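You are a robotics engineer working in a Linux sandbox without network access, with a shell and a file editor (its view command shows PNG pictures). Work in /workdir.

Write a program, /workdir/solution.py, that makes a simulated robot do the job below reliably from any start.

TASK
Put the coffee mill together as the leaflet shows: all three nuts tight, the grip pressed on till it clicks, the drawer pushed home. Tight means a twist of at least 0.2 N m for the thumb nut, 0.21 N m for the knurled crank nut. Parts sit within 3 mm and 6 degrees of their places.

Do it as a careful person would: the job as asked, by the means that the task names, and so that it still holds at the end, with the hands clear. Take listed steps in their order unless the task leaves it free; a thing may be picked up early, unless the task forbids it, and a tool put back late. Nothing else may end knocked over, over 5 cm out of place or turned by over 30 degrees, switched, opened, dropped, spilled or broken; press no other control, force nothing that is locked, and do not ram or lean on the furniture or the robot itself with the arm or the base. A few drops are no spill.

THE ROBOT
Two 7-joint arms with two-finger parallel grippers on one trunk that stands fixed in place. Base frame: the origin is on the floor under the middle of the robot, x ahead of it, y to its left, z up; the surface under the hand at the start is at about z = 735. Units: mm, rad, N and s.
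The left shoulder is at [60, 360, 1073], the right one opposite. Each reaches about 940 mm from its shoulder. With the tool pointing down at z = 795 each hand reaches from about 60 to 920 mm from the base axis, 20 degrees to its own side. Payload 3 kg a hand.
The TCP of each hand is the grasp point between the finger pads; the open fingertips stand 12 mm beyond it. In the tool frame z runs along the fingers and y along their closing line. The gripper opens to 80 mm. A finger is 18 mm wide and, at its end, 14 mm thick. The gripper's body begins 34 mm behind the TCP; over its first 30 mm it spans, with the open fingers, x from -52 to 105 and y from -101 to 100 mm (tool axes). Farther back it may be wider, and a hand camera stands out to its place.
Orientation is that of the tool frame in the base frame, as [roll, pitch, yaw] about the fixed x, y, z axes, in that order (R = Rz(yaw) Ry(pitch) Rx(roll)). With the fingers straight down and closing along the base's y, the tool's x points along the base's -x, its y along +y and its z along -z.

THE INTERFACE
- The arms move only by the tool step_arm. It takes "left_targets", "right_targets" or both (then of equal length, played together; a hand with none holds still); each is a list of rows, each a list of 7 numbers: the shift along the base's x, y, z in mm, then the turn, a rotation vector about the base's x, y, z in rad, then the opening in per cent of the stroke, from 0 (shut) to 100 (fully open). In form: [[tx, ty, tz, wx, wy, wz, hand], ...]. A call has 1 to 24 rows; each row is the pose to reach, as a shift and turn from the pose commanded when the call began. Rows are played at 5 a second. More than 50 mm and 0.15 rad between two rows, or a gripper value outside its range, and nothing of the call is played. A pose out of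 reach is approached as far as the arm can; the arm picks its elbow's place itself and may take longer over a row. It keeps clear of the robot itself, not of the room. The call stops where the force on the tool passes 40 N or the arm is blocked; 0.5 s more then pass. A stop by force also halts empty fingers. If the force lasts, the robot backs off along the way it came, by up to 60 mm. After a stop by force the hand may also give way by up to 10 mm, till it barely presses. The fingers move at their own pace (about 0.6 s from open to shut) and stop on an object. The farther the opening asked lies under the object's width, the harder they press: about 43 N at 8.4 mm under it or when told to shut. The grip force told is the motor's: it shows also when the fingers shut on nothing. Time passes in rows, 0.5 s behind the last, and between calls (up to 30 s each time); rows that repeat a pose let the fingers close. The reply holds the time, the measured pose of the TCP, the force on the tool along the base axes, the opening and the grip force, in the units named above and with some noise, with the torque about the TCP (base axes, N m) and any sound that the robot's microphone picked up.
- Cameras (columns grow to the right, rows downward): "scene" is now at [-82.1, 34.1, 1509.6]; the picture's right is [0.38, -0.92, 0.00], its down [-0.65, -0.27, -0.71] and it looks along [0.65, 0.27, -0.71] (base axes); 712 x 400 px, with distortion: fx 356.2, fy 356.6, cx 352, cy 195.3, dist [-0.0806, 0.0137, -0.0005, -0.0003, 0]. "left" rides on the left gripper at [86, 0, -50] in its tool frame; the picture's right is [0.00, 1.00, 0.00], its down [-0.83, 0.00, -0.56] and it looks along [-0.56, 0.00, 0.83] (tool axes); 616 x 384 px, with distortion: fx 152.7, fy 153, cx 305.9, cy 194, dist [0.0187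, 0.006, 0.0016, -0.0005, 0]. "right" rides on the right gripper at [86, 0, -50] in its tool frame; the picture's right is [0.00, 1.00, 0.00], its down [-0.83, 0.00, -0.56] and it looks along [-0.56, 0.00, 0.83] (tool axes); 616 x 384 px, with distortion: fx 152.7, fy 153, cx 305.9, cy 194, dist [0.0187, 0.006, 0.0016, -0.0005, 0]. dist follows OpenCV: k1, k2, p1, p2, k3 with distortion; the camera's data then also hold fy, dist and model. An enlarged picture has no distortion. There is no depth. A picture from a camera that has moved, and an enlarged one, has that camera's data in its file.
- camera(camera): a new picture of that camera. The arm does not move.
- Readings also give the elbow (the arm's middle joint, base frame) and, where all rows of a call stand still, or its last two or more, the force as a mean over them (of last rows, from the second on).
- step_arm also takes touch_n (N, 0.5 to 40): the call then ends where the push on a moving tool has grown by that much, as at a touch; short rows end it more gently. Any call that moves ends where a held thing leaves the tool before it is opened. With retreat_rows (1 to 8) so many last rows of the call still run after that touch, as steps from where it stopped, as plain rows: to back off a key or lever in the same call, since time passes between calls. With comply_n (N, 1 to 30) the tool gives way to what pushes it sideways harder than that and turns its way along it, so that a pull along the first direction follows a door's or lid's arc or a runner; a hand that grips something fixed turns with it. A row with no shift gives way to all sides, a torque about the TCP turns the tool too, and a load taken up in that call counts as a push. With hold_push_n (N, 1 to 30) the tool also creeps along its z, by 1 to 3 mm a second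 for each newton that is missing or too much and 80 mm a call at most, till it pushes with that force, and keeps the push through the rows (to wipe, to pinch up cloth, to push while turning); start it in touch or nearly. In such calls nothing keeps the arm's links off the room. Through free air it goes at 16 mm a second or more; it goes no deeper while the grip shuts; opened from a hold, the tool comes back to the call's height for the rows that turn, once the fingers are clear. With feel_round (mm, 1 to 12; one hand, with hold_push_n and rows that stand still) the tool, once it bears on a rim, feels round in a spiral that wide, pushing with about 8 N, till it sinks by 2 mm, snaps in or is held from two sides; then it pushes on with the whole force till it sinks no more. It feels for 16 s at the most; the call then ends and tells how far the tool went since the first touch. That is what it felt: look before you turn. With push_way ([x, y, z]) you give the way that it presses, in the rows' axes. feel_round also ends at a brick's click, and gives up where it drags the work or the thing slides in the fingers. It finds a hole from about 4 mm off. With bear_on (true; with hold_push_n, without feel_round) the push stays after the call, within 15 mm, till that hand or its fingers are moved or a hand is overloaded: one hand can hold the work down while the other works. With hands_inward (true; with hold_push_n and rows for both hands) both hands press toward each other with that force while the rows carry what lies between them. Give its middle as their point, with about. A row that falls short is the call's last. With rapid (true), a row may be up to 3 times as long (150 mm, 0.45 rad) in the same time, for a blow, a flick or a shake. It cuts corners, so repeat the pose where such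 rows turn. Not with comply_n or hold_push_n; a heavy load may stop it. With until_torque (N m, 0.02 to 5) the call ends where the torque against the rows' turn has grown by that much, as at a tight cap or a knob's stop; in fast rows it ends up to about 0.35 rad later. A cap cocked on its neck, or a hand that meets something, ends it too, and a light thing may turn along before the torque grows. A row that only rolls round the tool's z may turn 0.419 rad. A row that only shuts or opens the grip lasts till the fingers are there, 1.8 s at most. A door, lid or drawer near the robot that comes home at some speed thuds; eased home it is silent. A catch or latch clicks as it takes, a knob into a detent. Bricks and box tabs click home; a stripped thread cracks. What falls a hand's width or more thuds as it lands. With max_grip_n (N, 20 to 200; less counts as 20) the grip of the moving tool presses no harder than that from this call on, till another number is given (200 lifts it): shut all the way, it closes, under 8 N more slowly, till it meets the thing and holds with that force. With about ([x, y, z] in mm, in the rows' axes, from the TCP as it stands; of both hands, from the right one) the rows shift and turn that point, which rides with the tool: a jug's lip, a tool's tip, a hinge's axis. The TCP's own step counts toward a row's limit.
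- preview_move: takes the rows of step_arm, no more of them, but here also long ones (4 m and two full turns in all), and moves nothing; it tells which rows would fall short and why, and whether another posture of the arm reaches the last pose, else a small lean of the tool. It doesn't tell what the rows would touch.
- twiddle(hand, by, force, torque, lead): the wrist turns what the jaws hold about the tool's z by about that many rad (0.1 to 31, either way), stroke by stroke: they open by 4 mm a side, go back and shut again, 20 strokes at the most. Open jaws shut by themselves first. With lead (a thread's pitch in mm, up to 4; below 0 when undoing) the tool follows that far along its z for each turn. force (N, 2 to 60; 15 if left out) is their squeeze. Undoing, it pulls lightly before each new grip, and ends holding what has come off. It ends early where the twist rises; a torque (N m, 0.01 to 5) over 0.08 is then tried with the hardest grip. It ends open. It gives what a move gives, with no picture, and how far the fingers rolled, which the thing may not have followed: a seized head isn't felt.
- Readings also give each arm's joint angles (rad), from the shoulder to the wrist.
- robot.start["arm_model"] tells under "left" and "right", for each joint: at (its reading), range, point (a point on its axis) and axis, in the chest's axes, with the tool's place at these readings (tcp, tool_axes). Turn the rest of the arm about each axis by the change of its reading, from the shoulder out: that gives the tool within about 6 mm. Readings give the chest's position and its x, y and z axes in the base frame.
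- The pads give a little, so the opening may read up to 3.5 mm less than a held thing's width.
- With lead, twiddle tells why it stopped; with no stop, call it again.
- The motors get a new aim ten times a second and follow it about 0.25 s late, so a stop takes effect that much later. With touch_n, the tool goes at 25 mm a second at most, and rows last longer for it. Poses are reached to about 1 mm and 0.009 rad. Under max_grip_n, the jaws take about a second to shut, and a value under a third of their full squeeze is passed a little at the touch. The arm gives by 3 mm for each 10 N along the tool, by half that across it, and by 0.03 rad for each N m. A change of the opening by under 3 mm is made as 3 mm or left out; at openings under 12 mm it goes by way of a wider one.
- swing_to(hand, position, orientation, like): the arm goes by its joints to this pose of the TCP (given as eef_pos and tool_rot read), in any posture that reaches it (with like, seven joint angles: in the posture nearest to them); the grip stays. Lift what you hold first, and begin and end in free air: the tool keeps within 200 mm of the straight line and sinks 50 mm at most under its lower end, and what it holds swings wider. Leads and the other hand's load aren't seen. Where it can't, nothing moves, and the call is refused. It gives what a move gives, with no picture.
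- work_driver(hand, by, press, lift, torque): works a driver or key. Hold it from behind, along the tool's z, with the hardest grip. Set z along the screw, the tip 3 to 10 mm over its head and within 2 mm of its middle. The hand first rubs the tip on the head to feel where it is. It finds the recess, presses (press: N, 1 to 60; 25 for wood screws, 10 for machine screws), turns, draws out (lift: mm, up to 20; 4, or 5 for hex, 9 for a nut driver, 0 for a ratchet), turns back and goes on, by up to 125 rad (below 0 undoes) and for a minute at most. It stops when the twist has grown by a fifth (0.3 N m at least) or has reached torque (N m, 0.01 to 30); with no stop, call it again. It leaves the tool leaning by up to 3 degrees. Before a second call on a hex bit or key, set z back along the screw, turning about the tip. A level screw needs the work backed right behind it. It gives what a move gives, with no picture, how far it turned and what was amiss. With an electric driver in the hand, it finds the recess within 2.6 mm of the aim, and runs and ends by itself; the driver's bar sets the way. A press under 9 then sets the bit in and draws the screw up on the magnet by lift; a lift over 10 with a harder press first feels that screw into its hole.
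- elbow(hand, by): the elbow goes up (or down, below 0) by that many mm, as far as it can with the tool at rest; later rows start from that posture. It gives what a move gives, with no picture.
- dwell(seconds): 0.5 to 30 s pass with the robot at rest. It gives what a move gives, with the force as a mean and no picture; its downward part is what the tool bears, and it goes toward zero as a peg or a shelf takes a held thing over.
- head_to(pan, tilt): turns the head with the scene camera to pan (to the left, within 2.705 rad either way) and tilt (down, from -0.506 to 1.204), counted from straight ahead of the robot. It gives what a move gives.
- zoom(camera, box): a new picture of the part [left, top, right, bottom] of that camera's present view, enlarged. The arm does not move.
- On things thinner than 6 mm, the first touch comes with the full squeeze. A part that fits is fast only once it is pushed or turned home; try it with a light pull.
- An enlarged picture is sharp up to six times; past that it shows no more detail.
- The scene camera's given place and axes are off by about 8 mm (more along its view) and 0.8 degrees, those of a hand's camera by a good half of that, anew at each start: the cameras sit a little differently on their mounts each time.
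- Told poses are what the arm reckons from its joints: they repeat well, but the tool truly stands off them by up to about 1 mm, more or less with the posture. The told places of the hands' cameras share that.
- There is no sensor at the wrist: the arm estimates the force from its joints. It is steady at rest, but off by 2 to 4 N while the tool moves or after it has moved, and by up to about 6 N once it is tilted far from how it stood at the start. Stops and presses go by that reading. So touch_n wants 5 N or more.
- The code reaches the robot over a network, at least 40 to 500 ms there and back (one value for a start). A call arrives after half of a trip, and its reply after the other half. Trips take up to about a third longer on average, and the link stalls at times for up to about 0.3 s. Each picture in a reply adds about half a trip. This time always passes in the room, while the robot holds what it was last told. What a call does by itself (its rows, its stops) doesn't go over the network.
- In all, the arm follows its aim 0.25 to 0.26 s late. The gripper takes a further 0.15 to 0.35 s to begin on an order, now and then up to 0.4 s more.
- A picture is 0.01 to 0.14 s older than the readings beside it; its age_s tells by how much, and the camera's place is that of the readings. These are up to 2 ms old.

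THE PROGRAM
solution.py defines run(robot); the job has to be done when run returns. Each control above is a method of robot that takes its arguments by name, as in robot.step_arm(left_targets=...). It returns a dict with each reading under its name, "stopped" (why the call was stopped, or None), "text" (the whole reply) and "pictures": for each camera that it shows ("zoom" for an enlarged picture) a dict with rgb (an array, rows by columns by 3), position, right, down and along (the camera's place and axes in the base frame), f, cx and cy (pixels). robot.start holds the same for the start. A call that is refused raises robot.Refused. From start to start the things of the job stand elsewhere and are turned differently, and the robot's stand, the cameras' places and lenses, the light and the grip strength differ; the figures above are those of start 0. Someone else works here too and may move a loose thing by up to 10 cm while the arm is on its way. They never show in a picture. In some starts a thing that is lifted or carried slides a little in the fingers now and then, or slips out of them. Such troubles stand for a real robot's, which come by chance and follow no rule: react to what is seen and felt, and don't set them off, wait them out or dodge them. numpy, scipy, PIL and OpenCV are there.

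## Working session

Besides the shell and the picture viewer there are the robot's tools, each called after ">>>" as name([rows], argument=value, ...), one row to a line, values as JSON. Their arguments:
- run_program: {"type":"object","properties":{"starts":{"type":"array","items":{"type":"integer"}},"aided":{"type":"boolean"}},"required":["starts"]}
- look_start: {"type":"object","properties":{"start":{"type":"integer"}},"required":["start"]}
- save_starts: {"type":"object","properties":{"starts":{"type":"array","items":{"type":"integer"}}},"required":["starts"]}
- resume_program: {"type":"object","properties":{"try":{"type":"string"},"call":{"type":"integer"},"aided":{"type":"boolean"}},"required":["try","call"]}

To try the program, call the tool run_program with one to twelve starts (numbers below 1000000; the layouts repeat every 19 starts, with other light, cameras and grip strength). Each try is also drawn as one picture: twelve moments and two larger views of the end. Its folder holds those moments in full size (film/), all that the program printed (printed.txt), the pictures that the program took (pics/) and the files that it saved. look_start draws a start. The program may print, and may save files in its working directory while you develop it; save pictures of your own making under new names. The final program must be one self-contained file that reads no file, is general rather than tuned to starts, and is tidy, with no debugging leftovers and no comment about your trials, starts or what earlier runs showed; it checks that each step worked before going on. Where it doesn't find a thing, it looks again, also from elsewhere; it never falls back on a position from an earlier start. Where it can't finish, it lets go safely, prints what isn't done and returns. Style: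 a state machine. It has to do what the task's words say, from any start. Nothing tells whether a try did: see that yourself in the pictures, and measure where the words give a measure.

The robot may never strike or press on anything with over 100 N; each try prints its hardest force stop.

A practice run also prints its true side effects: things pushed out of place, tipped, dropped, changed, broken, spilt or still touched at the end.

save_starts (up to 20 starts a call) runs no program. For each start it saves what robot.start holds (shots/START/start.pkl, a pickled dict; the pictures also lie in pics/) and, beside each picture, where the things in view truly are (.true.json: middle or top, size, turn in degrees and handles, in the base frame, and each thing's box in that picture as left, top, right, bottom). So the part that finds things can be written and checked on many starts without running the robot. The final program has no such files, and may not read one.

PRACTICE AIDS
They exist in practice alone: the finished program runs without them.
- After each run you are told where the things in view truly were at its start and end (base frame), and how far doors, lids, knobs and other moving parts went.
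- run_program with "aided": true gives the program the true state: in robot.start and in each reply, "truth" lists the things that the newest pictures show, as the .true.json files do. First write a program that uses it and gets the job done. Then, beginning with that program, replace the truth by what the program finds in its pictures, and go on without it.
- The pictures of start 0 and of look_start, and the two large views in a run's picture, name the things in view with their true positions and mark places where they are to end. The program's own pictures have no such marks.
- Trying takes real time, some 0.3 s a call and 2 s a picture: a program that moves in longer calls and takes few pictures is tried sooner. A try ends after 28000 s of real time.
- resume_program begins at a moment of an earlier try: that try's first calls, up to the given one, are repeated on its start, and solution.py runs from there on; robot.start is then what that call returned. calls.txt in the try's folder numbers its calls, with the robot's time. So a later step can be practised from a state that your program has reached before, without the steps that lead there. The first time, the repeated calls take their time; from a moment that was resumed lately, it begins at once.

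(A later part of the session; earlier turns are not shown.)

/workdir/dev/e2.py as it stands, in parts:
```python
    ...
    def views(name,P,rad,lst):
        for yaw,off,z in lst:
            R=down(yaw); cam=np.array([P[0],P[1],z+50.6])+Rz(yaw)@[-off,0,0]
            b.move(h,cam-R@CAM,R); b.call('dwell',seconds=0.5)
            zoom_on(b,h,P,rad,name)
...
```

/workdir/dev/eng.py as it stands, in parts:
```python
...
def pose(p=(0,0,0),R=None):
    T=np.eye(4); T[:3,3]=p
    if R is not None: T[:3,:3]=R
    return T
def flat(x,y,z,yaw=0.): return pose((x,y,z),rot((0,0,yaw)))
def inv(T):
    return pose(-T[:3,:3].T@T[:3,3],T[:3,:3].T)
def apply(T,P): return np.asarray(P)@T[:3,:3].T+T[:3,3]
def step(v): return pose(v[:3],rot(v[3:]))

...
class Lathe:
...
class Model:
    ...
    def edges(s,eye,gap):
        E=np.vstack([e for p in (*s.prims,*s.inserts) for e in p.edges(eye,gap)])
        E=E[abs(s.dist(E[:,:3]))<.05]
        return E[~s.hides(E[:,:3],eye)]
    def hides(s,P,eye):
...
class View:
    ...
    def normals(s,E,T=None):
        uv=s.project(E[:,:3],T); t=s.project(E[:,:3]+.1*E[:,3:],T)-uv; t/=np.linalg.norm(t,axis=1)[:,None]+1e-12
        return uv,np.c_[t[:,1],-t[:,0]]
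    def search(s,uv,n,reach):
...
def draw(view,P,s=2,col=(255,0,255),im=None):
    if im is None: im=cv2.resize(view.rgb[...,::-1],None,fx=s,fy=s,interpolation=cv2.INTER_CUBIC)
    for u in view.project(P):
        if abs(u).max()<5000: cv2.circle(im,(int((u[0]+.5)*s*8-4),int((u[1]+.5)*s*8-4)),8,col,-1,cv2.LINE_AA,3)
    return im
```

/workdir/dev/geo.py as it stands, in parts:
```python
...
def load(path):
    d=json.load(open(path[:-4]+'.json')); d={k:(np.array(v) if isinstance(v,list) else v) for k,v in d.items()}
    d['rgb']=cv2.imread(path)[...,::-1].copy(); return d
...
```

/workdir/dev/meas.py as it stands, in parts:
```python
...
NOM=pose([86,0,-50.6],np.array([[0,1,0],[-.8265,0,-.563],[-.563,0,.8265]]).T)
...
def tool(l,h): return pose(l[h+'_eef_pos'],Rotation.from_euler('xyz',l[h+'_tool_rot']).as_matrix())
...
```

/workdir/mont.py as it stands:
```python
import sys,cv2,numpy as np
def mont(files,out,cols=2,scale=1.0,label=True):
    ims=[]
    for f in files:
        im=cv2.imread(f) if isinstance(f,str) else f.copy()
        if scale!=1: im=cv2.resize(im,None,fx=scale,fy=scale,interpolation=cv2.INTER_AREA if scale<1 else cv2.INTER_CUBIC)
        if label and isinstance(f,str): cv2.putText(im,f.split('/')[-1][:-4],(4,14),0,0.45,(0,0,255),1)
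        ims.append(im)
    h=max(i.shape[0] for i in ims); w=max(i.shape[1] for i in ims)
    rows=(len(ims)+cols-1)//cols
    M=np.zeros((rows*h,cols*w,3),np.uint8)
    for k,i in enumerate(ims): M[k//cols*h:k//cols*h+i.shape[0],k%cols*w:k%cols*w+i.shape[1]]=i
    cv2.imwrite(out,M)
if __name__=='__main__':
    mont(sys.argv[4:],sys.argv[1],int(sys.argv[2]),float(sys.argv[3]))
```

View /tmp/a.png

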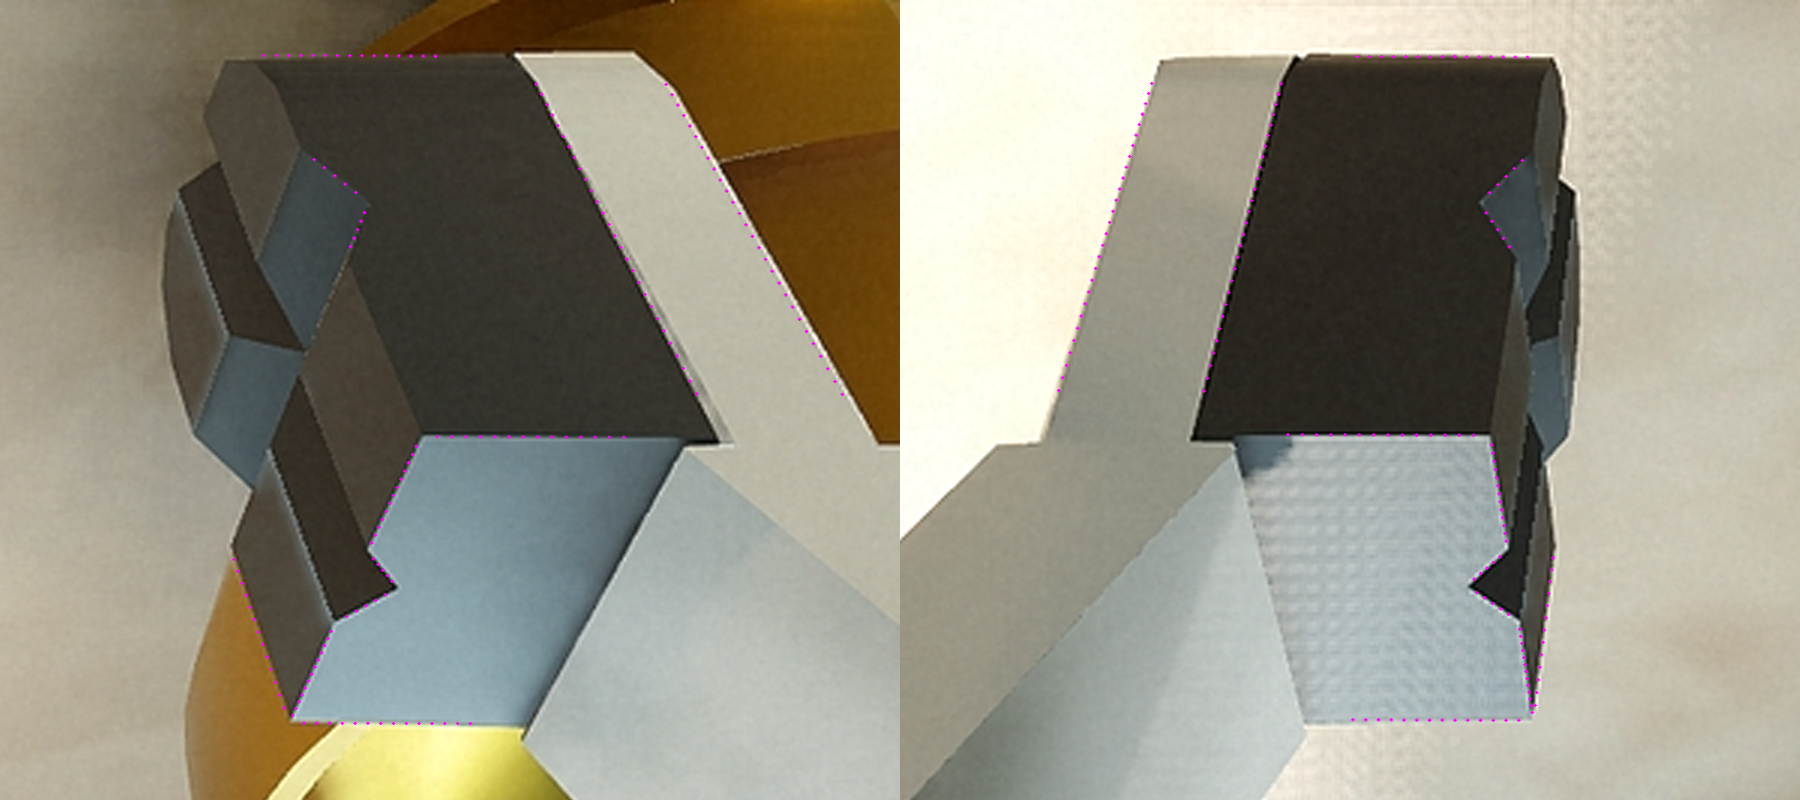

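```bash
cd /workdir; cat > dev/tri.py <<'E'
from meas import *
L=pickle.load(open('/workdir/runs/005_start1/log.pkl','rb'))
MOUNT=step([-1.23,1.75,-2.8,*np.radians([.037,-.074,-.251])])@NOM
V=[View(p,tool(p['last'],'left')@MOUNT) for p in L]
def ray(i,uv):
    v=V[i]; r=v.T[:3,:3]@np.r_[(np.array(uv)-v.c)/v.f,1]; return v.T[:3,3],r/np.linalg.norm(r)
def tri(T,**o):
    A=[];B=[]
    for k,uv in o.items():
        c,r=ray(int(k[1:]),uv); M=np.eye(3)-np.outer(r,r); A.append(M);B.append(M@c)
    x=np.linalg.lstsq(np.vstack(A),np.concatenate(B),rcond=None); return apply(inv(T),x[0]).round(1),np.sqrt(x[1]).round(1)
def pl(T,i,uv,ax,val):
    c,r=ray(i,uv); c=apply(inv(T),c); r=T[:3,:3].T@r
    return (c+r*(val-c[ax])/r[ax]).round(1)
if __name__=='__main__':
    C=flat(788,288,735,np.radians(-103))
    print(tri(C,v32=(161,122),v33=(152,43),v35=(442,66)),tri(C,v32=(489,174),v33=(499,128),v35=(408,304)),tri(C,v32=(404,290),v33=(403,313),v35=(183,308)))
    print('post',tri(C,v32=(157,309),v33=(146,229),v35=(296,163)),tri(C,v32=(142,375),v33=(125,270),v35=(295,208)),tri(C,v32=(433,340),v33=(443,291)))
    print('low',tri(C,v32=(176,75),v35=(428,41)),tri(C,v32=(477,126),v33=(472,106)))
    for uv in [(206,27),(272,40),(380,58),(439,69)]: print(pl(C,32,uv,2,8))
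    print('notch',tri(C,v34=(243,184),v36=(281,221),v37=(225,372)),tri(C,v34=(246,167),v36=(298,225)))
    print('bearing',tri(C,v33=(304,186),v34=(304,186),v36=(306,159),v37=(303,184)))
    print('ledge',tri(C,v36=(297,120),v37=(278,61)),tri(C,v33=(276,178),v34=(274,178)))
    S=flat(551,479,735,np.radians(-87))
    print('tip',tri(S,v16=(296,249),v17=(297,178),v18=(296,241)))
    for i,l in ((13,[(303,60),(276,75),(330,75),(286,119),(321,119),(285,298),(321,298),(291,340),(314,340)]),(16,[(264,108),(333,108),(275,160),(320,160),(277,238),(317,238),(283,249),(310,249)]),(15,[(252,150),(351,145),(271,235),(332,235)])):
        for uv in l: print(i,uv,pl(S,i,uv,1,0))
    D=flat(561,332,735,np.radians(-71))
    print('drawer',tri(D,v19=(292,372),v20=(287,348),v21=(133,254),v22=(460,279)),tri(D,v19=(419,330),v20=(420,313),v21=(233,331),v22=(493,151)))
    print(tri(D,v19=(181,107),v20=(188,166),v21=(317,103),v22=(216,276)),tri(D,v20=(164,150),v21=(309,76),v22=(192,285)),tri(D,v20=(368,106),v21=(451,213),v22=(181,124)),tri(D,v20=(245,50),v21=(428,97),v22=(150,184)))
    K=flat(544,190,735,0)
    print('crank',tri(K,v24=(162,249),v25=(301,316)),tri(K,v24=(441,152),v25=(288,66)),tri(K,v24=(466,131),v25=(261,38)),tri(K,v24=(395,196),v25=(342,116)),tri(K,v24=(148,219),v25=(320,284)))
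E
cd dev; python3 tri.py
```

```text
(array([ 73.2, -57.4,  81.1]), array([1.2])) (array([-73.2, -56.9,  82.3]), array([1.2])) (array([-80.6,  73.7,  73.5]), array([5.9]))
post (array([ 60.2,  -0.6, 125.9]), array([1.2])) (array([ 59.9,  -0.3, 147.9]), array([0.4])) (array([-59.6,   1.5, 126.5]), array([0.1]))
low (array([ 73.1, -58.1,  54.8]), array([0.2])) (array([-72.5, -57.2,  55. ]), array([3.]))
[ 65.8 -46.9   8. ]
[ 29.  -45.9   8. ]
[-33.6 -46.8   8. ]
[-69.6 -46.3   8. ]
notch (array([ 23.3,  -3. , 114.1]), array([0.6])) (array([38.3,  6.1, 15.3]), array([1.1]))
bearing (array([ 0.1,  0.6, 62.7]), array([0.4]))
ledge (array([1.000e-01, 1.500e+00, 2.482e+02]), array([0.])) (array([15.7,  0.9, 60. ]), array([0.8]))
tip (array([ -0.3,   0.2, 132.5]), array([0.2]))
13 (303, 60) [0.2 0.  6.3]
13 (276, 75) [13.1 -0.  15. ]
13 (330, 75) [-12.7  -0.   16. ]
13 (286, 119) [ 7.4  0.  39.3]
13 (321, 119) [-8.  -0.  39.8]
13 (285, 298) [  5.3   0.  107.2]
13 (321, 298) [ -6.6   0.  107.4]
13 (291, 340) [  3.    0.  118.5]
13 (314, 340) [ -4.2   0.  118.6]
16 (264, 108) [  5.5   0.  107.1]
16 (333, 108) [ -6.2   0.  107.6]
16 (275, 160) [  3.3   0.  117.3]
16 (320, 160) [ -3.9   0.  117.6]
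16 (277, 238) [  2.7   0.  130.7]
16 (317, 238) [ -3.3   0.  130.9]
16 (283, 249) [  1.8   0.  132.4]
16 (310, 249) [ -2.2   0.  132.5]
15 (252, 150) [12.9  0.  14.2]
15 (351, 145) [-13.9   0.   13.7]
15 (271, 235) [ 6.8  0.  40.6]
15 (332, 235) [-8.2  0.  41.1]
drawer (array([25.7, 58.4, 39.1]), array([1.7])) (array([-27.3,  59.8,  36.3]), array([1.4]))
(array([ 29.1, -30.3,  38.6]), array([0.5])) (array([ 35.5, -36.9,  37.2]), array([4.3])) (array([-32.7, -37.4,  40.7]), array([4.8])) (array([  0.7, -55.2,  22.2]), array([0.3]))
crank (array([43.3, -0.4, 26.7]), array([0.9])) (array([-43. ,  -3.7,  11.9]), array([0.5])) (array([-50.7, -10.1,  12.2]), array([0.3])) (array([-27.2,  11.1,  11.7]), array([0.3])) (array([57.6,  7.1,  4.9]), array([0.3]))
```

```bash
cd /workdir; cat > dev/fitdims.py <<'E'
from tri import *
from mont import mont
def sym(a): return (-a,a)
def case(d):
    post=[Lathe([(d['pr'],d['top']),(d['pr'],d['sh']),(3,d['sh']),(3,d['tip']-1),(2,d['tip'])],flat(s*d['px'],0,0)) for s in (-1,1)]
    return Model(Box(sym(d['bx']),(d['by0'],d['by1']),(0,d['bz'])),Box(sym(d['wx']),(d['wy0'],d['wy1']),(d['bz'],d['wz'])),Box(sym(d['tx']),(d['ty0'],d['ty1']),(d['wz'],d['top'])),*post,
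        Box(sym(d['ox']),(d['wy0'],45),(d['bz'],d['wz']),hole=True),
        Lathe([(d['r2'],d['wz']),(d['r2'],d['ledge']),(d['r1'],d['ledge']),(d['r1'],d['top'])],hole=True),
        Box(sym(d['nx']),sym(d['ny']),(d['ledge'],d['top']),hole=True),
        inserts=[Model(Box(sym(20),sym(d['bary']),(d['wz'],d['bar'])),Lathe([(d['br'],d['wz']),(d['br'],d['bar'])],hole=True))])
Model.edges0=Model.edges
def raw(s,eye,gap): return [e for p in s.prims for e in p.edges(eye,gap)]
class Sub:
    def __init__(s,m): s.m=m
    def dist(s,P): return s.m.dist(P)
    def edges(s,eye,gap): return raw(s.m,eye,gap)
def case2(d):
    m=case(d); m.inserts=[Sub(m.inserts[0])]; return m
def ring(d): return Model(Lathe([(d['r'],0),(d['r'],d['h'])]),Box(sym(d['lx']),sym(d['ly']),(d['l0'],d['l1'])),Lathe([(d['ri'],0),(d['ri'],d['h'])],hole=True))
def spindle(d): return Model(Box(sym(35),sym(35),(0,14)),Lathe([(d['c0'],14),(d['c1'],d['cz']),(d['r'],d['cz']),(d['r'],d['sz'])]),Box(sym(d['q']),sym(d['q']),(d['sz'],d['qz'])),Lathe([(d['tr'],d['qz']),(d['tr'],d['tip']-1),(2,d['tip'])]))
def hopper(d): return Model(Lathe([(d['fr'],0),(d['fr'],d['fz']),(d['nr'],d['fz']),(d['nr'],d['nz']),(d['m1'],24),(d['m2'],34),(d['R'],d['H'])],smooth=(4,5)),Lathe([(d['br'],0),(d['br'],d['bz']),(d['m1']-2.5,24),(d['m2']-2.5,34),(d['Ri'],d['H'])],hole=True,smooth=(2,3)))
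def bridge(d): return Model(Box(sym(d['x']),sym(d['y']),(0,d['h'])),Lathe([(d['R'],d['h']),(d['R'],d['h2'])]),Lathe([(d['r'],0),(d['r'],d['h2'])],hole=True),*[Lathe([(d['hr'],0),(d['hr'],d['h'])],flat(s*d['hx'],0,0),hole=True) for s in (-1,1)])
def crank(d): return Model(Box(sym(d['a']),sym(d['a']),(0,d['h'])),Box((d['a'],d['L']),sym(d['w']),(0,d['t'])),Lathe([(d['pr'],d['t']),(d['pr'],d['pz']-1),(d['pr']-1,d['pz'])],flat(d['px'],0,0)),Box(sym(d['q']),sym(d['q']),(0,d['h']),hole=True))
KN=lambda z: pose((0,0,z),rot((np.pi/2,0,0)))
def drawer(d): return Model(Box(sym(d['x']),(0,d['L']),(d['z0'],d['h'])),Box(sym(d['fx']),(-d['ft'],0),(0,d['fh'])),Box(sym(d['x']-d['t']),(d['t0'],d['L']-d['t']),(d['fl'],d['h']),hole=True),Lathe([(d['sr'],d['ft']),(d['sr'],d['k0']),(d['kr'],d['k1']),(d['kr'],d['k2']-1.5),(d['kr']-1.5,d['k2'])],KN(d['kz'])))
def thumb(d): return Model(Lathe([(d['r'],0),(d['r'],d['h']-1),(d['r1'],d['h'])]),Lathe([(d['hr'],0),(d['hr'],d['h'])],hole=True))
def knurl(d): return Model(Lathe([(d['r'],0),(d['r'],d['h1']),(d['r1'],d['h2']),(7,d['h']-.7),(1,d['h'])],smooth=(3,4)))
def grip(d): return Model(Lathe([(d['r0'],0),(d['r0'],d['z0']),(d['r1'],17),(d['r2'],24),(d['r3'],29),(d['r4'],32.5),(4,d['h'])],smooth=(1,2,3,4,5,6)))
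SP=dict(
 case=(case2,(788,288,-103),[32,33,34,35,36,37],dict(bx=80,by0=-66,by1=66,bz=8,wx=68,wy0=-50,wy1=50,wz=55,tx=73,ty0=-57,ty1=57,top=81,px=60,pr=6,sh=126,tip=147,ox=31,r1=21.5,r2=16.5,ledge=67,nx=29,ny=4.5,bar=62,bary=7,br=5)),
 ring=(ring,(669,590,-47),[11,12,18],dict(r=20.5,h=27,lx=28,ly=3.5,l0=0,l1=13,ri=16.5)),
 spindle=(spindle,(551,479,-87),[13,14,15,16,17,18],dict(c0=13.3,c1=7.5,cz=40,r=6,sz=107,q=3.7,qz=117.5,tr=3,tip=132)),
 hopper=(hopper,(588,759,0),[0,1,2],dict(fr=26,fz=2,nr=23,nz=13,m1=33,m2=40,R=44,H=45,br=20.5,bz=13,Ri=42)),
 bridge=(bridge,(473,698,64),[3,4],dict(x=71,y=11,h=9.5,h2=10,R=10,r=6.5,hr=4,hx=60)),
 crank=(crank,(503.5,190,0),[23,24,25],dict(a=11,h=12,L=92,w=6,t=7,pr=3.5,pz=27,px=84,q=4.3)),
 drawer=(drawer,(561-29*np.sin(np.radians(71)),332-29*np.cos(np.radians(71)),-71),[19,20,21,22],dict(x=28.5,L=89,z0=0,h=37,fx=33.5,ft=7,fh=39,t=4,t0=4,fl=4,sr=4,k0=17,k1=21,k2=30,kr=10,kz=20)),
 thumb=(thumb,(460,69,0),[26,27],dict(r=13.2,h=15,r1=12.5,hr=3.3)),
 knurl=(knurl,(652,36,0),[28,29],dict(r=14.5,h1=16,r1=13,h2=17.5,h=20)),
 grip=(grip,(594,-65,0),[30,31],dict(r0=10,z0=8,r1=14.5,r2=15.5,r3=14,r4=10,h=34)))
def fit(name,lock=(),reaches=(14,9,6,4,3),views=V,spec=None,z0=735):
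    f,p0,idx,d0=spec or SP[name]; free=[k for k in d0 if k not in lock]; nv=len(idx)
    x0=np.r_[p0[0],p0[1],z0,np.radians(p0[2]),[d0[k] for k in free],np.zeros(3*nv)]; x=x0.copy()
    sig=np.r_[3,3,.7,.05,[2]*len(free),[.3]*(3*nv)]
    def parts(x,vis=True):
        m=f({**d0,**dict(zip(free,x[4:]))}); T=flat(*x[:4]); out=[]
        for j,i in enumerate(idx):
            v=views[i]; Tc=inv(T)@pose(x[len(x)-3*nv+3*j:][:3])@v.T; gap=max(.5,5*np.linalg.norm(Tc[:3,3]-[0,0,20])/v.f[0])
            if vis: E=m.edges(Tc[:3,3],gap)
            else: E=np.vstack([e for p in (*m.prims,*m.inserts) for e in p.edges(Tc[:3,3],gap)])
            out.append((v,E,Tc))
        return out
    for reach in reaches:
        obs=[]
        for v,E,Tc in parts(x):
            uv,n=v.normals(E,Tc); off,g=v.search(uv,n,reach); ok=g>5
            obs.append((uv[ok]+n[ok]*off[ok,None],E[ok]))
        def res(x):
            r=[]
            for (v,E,Tc),(t,E0) in zip(parts(x,False),obs):
                k=cKDTree(np.c_[E[:,:3],3*E[:,3:]]).query(np.c_[E0[:,:3],3*E0[:,3:]])[1]
                uv,n=v.normals(E[k],Tc); r.append(((t-uv)*n).sum(1))
            return np.concatenate(r)
        r=res(x); J=np.array([(res(x+np.eye(len(x))[k]*(1e-4 if k==3 else .01))-r)/(1e-4 if k==3 else .01) for k in range(len(x))]).T
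        J[abs(J)>(2000)]=0; J[:,4:][abs(J[:,4:])>15]=0
        dx=np.zeros(len(x))
        for it in range(15):
            w=1/(1+((r+J@dx)/max(.6,reach/5))**2)**2/2**2
            H=J.T@(J*w[:,None])+np.diag(sig**-2.); dx=np.linalg.solve(H,-J.T@(w*r)-(x-x0)/sig**2)
        x=x+dx
    sd=np.sqrt(np.diag(np.linalg.inv(H)))
    print(name,x[:3].round(2),np.degrees(x[3]).round(2),'med',np.median(abs(r)).round(2),' '.join(f'{k}={a:.2f}({s:.1f})' for k,a,s in zip(free,x[4:],sd[4:])))
    print('   shifts',x[-3*nv:].round(1))
    ims=[]
    for v,E,Tc in parts(x):
        T0=v.T; v.T=Tc; ims.append(draw(v,E[:,:3],1.5)); v.T=T0
    return ims
if __name__=='__main__':
    ims=[]
    for n in sys.argv[1:]: ims+=fit(n)
    mont(ims,'/tmp/a.png',2)
E
cd dev; time python3 fitdims.py case
```

```text
case [788.29 287.6  734.58] -103.45 med 0.2 bx=80.50(0.3) by0=-66.13(0.2) by1=65.60(0.4) bz=4.98(0.5) wx=66.22(0.3) wy0=-48.44(0.2) wy1=50.02(2.0) wz=52.90(0.4) tx=73.96(0.1) ty0=-57.87(0.1) ty1=57.79(0.1) top=80.86(0.4) px=60.02(0.1) pr=6.40(0.1) sh=126.41(0.5) tip=147.92(0.4) ox=32.11(0.4) r1=21.59(0.1) r2=16.45(0.0) ledge=66.58(0.5) nx=28.54(0.1) ny=4.59(0.1) bar=62.75(0.6) bary=8.42(0.1) br=4.59(0.1)
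   shifts [-0.1  0.3 -0.2  0.1  0.1  0.1  0.2  0.   0.1 -0.1  0.3  0.  -0.  -0.4
  0.1 -0.1 -0.3 -0.1]
real	0m6.313s
user	0m6.719s
sys	0m0.344s
```

View /tmp/a.png

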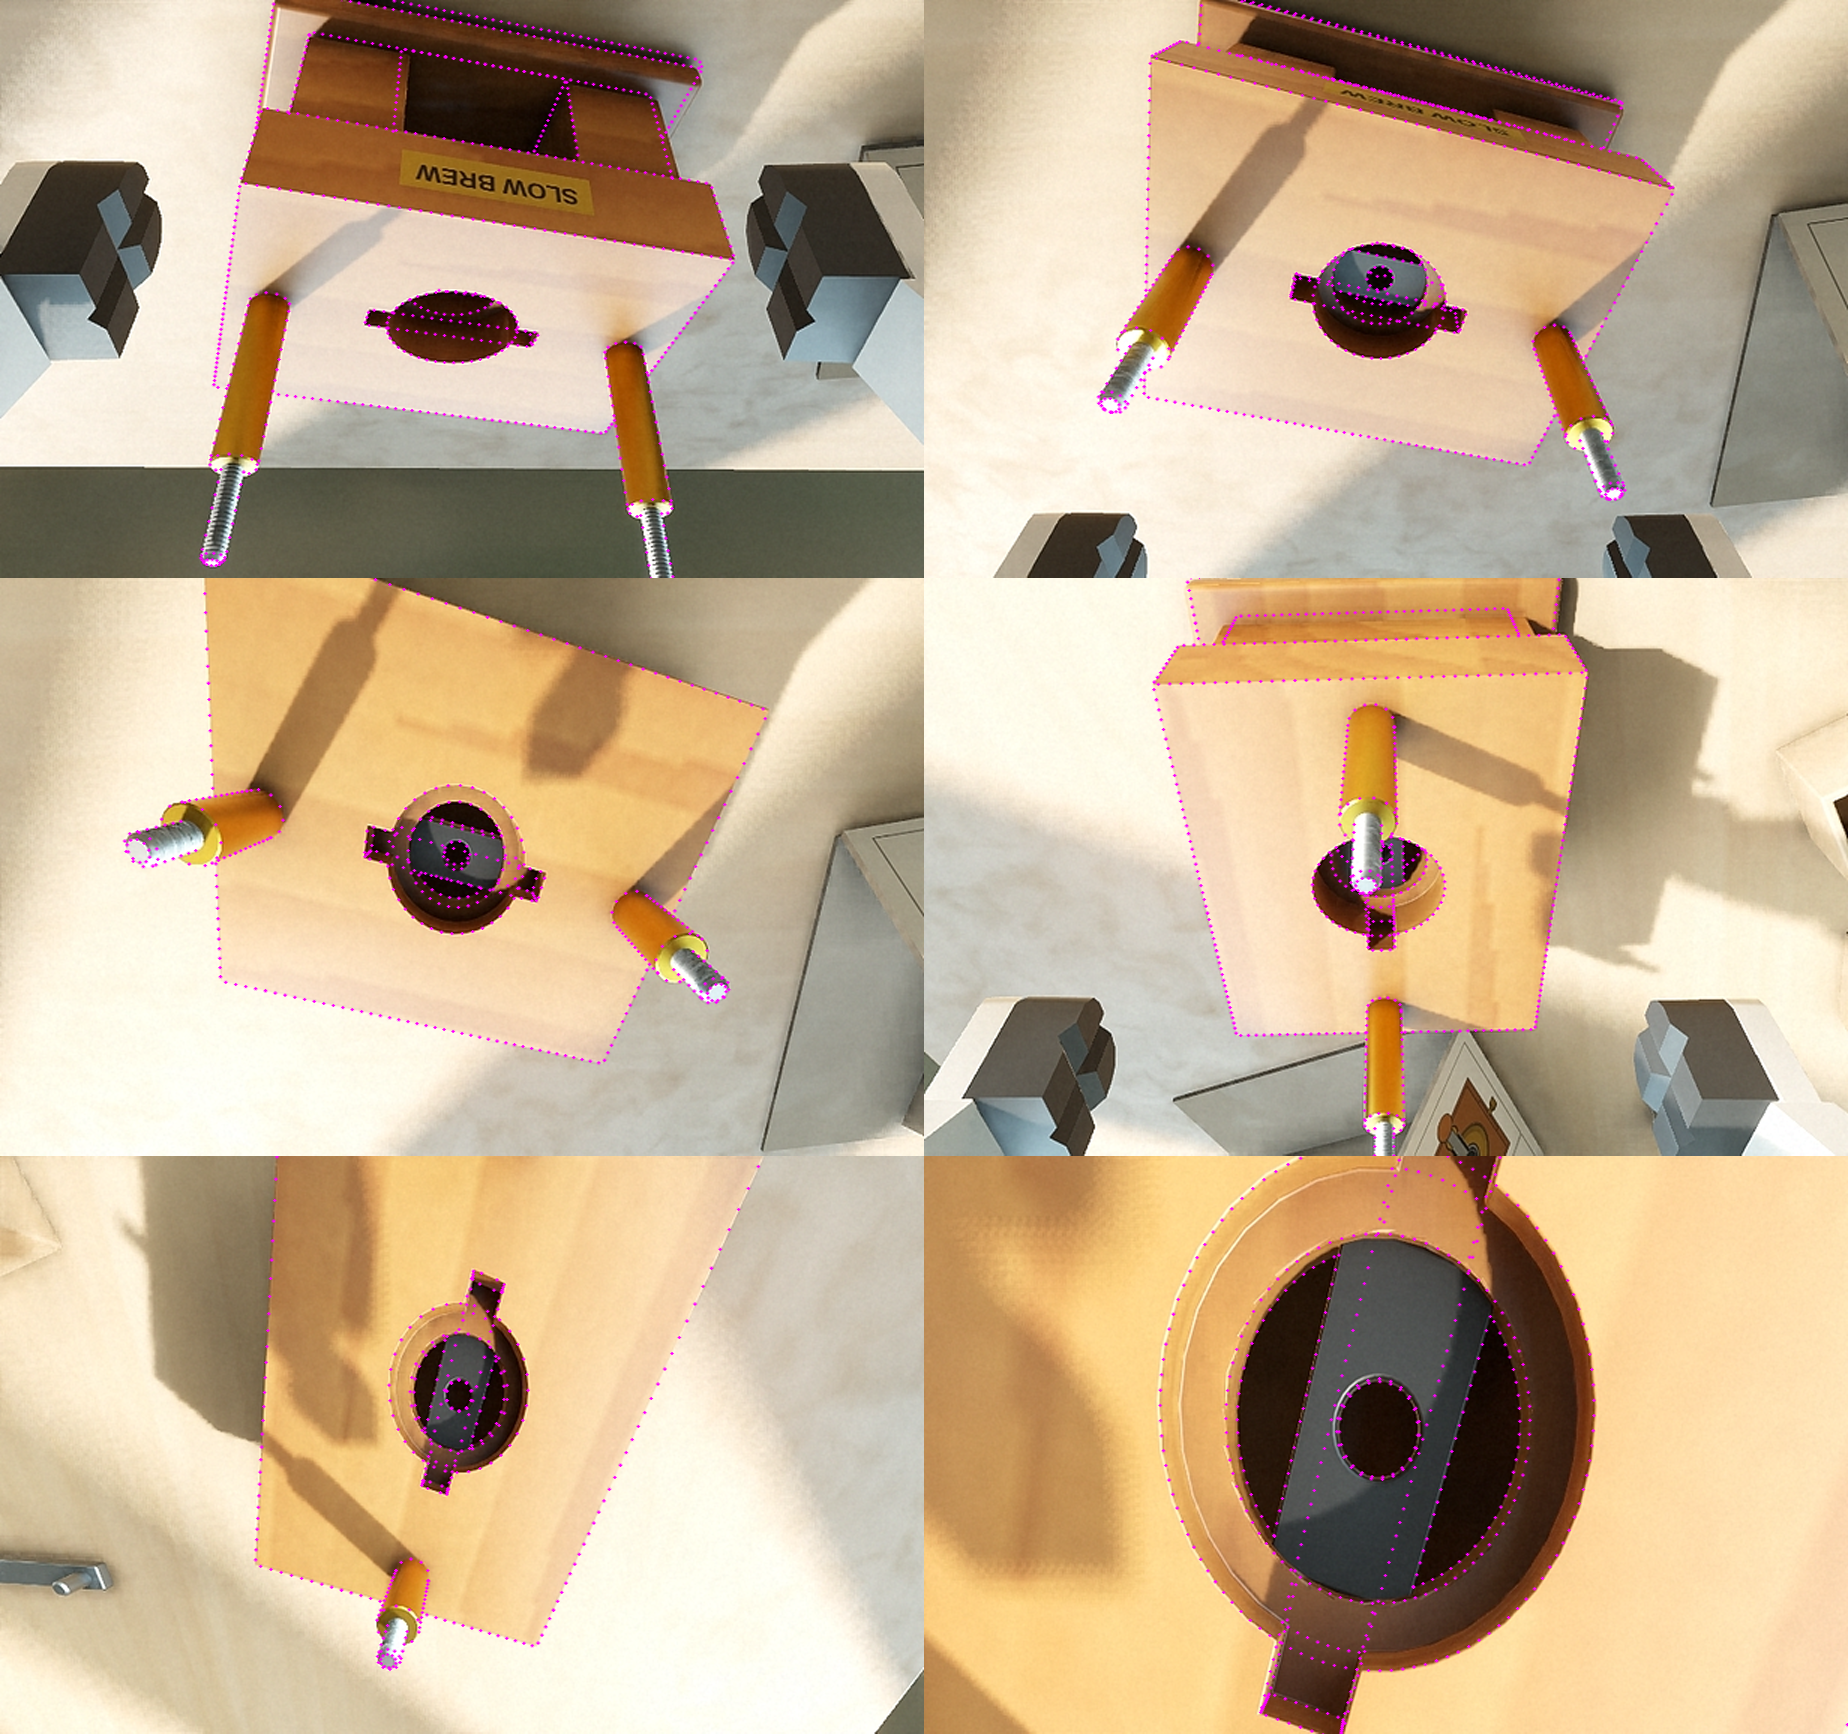

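```bash
cd /workdir/dev; python3 - <<'E'
s=open('eng.py').read()
s=s.replace("""        E=E[abs(s.dist(E[:,:3]))<.05]
""","""        u=np.cross(E[:,3:],[.3,.5,.8]); u/=np.linalg.norm(u,axis=1)[:,None]; v=np.cross(E[:,3:],u); a=np.arange(8)[:,None]*np.pi/4+.1
        k=(s.dist(E[:,None,:3]+.2*(u[:,None]*np.cos(a)+v[:,None]*np.sin(a)))<0).sum(1)
        E=E[(k>0)&(k<8)]
""")
open('eng.py','w').write(s)
E
python3 fitdims.py ring hopper bridge; cp /tmp/a.png /tmp/b.png;  python3 fitdims.py drawer crank;  cp /tmp/a.png /tmp/c.png; python3 fitdims.py spindle; python3 fitdims.py thumb knurl grip; python3 - <<'E'
import cv2
for n in 'abc':
    im=cv2.imread(f'/tmp/{n}.png'); cv2.imwrite(f'/tmp/{n}.png',cv2.resize(im,None,fx=.7,fy=.7,interpolation=cv2.INTER_AREA))
E
```

```text
ring [669.18 590.11 735.99] -46.0 med 0.11 r=21.05(0.0) h=26.02(0.2) lx=27.60(0.1) ly=3.60(0.1) l0=-0.04(0.4) l1=12.44(0.3) ri=17.18(0.0)
   shifts [ 0.1 -0.  -0.1 -0.   0.1 -0.1 -0.1 -0.1 -0.1]
hopper [588.86 758.76 735.83] 0.0 med 0.14 fr=28.88(0.2) fz=1.88(0.6) nr=25.42(0.4) nz=11.70(0.5) m1=32.97(2.0) m2=37.82(0.2) R=43.18(0.1) H=44.29(0.1) br=21.79(0.1) bz=14.61(0.2) Ri=43.33(0.2)
   shifts [ 0.2  0.1  0.1 -0.1 -0.  -0.2 -0.  -0.1  0. ]
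bridge [473.76 698.35 734.98] 63.91 med 0.19 x=70.33(0.3) y=10.17(0.1) h=10.44(0.1) h2=10.50(0.2) R=9.80(0.1) r=6.47(0.0) hr=4.07(0.1) hx=60.22(0.3)
   shifts [ 0.   0.1  0.1 -0.1 -0.1 -0.1]
drawer [532.33 320.97 735.27] -70.56 med 0.35 x=28.30(0.1) L=91.14(0.2) z0=-0.59(0.4) h=37.24(0.3) fx=33.40(0.1) ft=8.68(0.1) fh=37.41(0.4) t=3.23(0.1) t0=3.19(0.1) fl=3.40(0.4) sr=4.95(0.2) k0=15.85(0.1) k1=19.80(0.1) k2=28.61(0.1) kr=9.49(0.1) kz=20.34(0.4)
   shifts [ 0.3  0.3 -0.  -0.1 -0.  -0.1  0.1 -0.1  0.  -0.3 -0.2  0.1]
crank [505.56 190.25 734.06] -0.25 med 0.31 a=10.99(0.1) h=12.80(0.2) L=90.18(0.3) w=6.48(0.1) t=10.06(0.2) pr=3.94(0.1) pz=28.15(0.3) px=81.72(0.2) q=4.38(0.1)
   shifts [ 0.1 -0.2  0.  -0.   0.2  0.2 -0.1 -0.  -0. ]
spindle [551.44 479.42 734.85] -87.37 med 0.31 c0=13.31(0.1) c1=7.12(0.1) cz=41.28(0.2) r=5.98(0.0) sz=107.85(0.2) q=3.33(0.0) qz=119.27(0.2) tr=3.01(0.0) tip=132.38(0.2)
   shifts [-0.1  0.  -0.1 -0.   0.  -0.1 -0.3 -0.1  0.   0.   0.2  0.   0.2 -0.
  0.1  0.2 -0.1  0. ]
thumb [460.37  68.78 735.09] 0.0 med 0.29 r=13.18(0.0) h=15.05(0.2) r1=12.33(0.0) hr=3.36(0.0)
   shifts [ 0.1  0.1  0.  -0.  -0.1 -0. ]
knurl [652.14  35.57 734.96] 0.0 med 0.92 r=14.73(0.1) h1=15.94(0.3) r1=13.82(0.1) h2=17.30(0.2) h=20.00(2.0)
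   shifts [-0.  -0.1 -0.   0.   0.1  0. ]
grip [593.78 -65.07 735.64] -0.0 med 0.35 r0=10.33(0.1) z0=7.80(0.3) r1=15.21(0.1) r2=15.87(0.1) r3=14.73(0.1) r4=10.59(0.3) h=34.00(2.0)
   shifts [ 0.1  0.  -0.  -0.1 -0.  -0.1]
```

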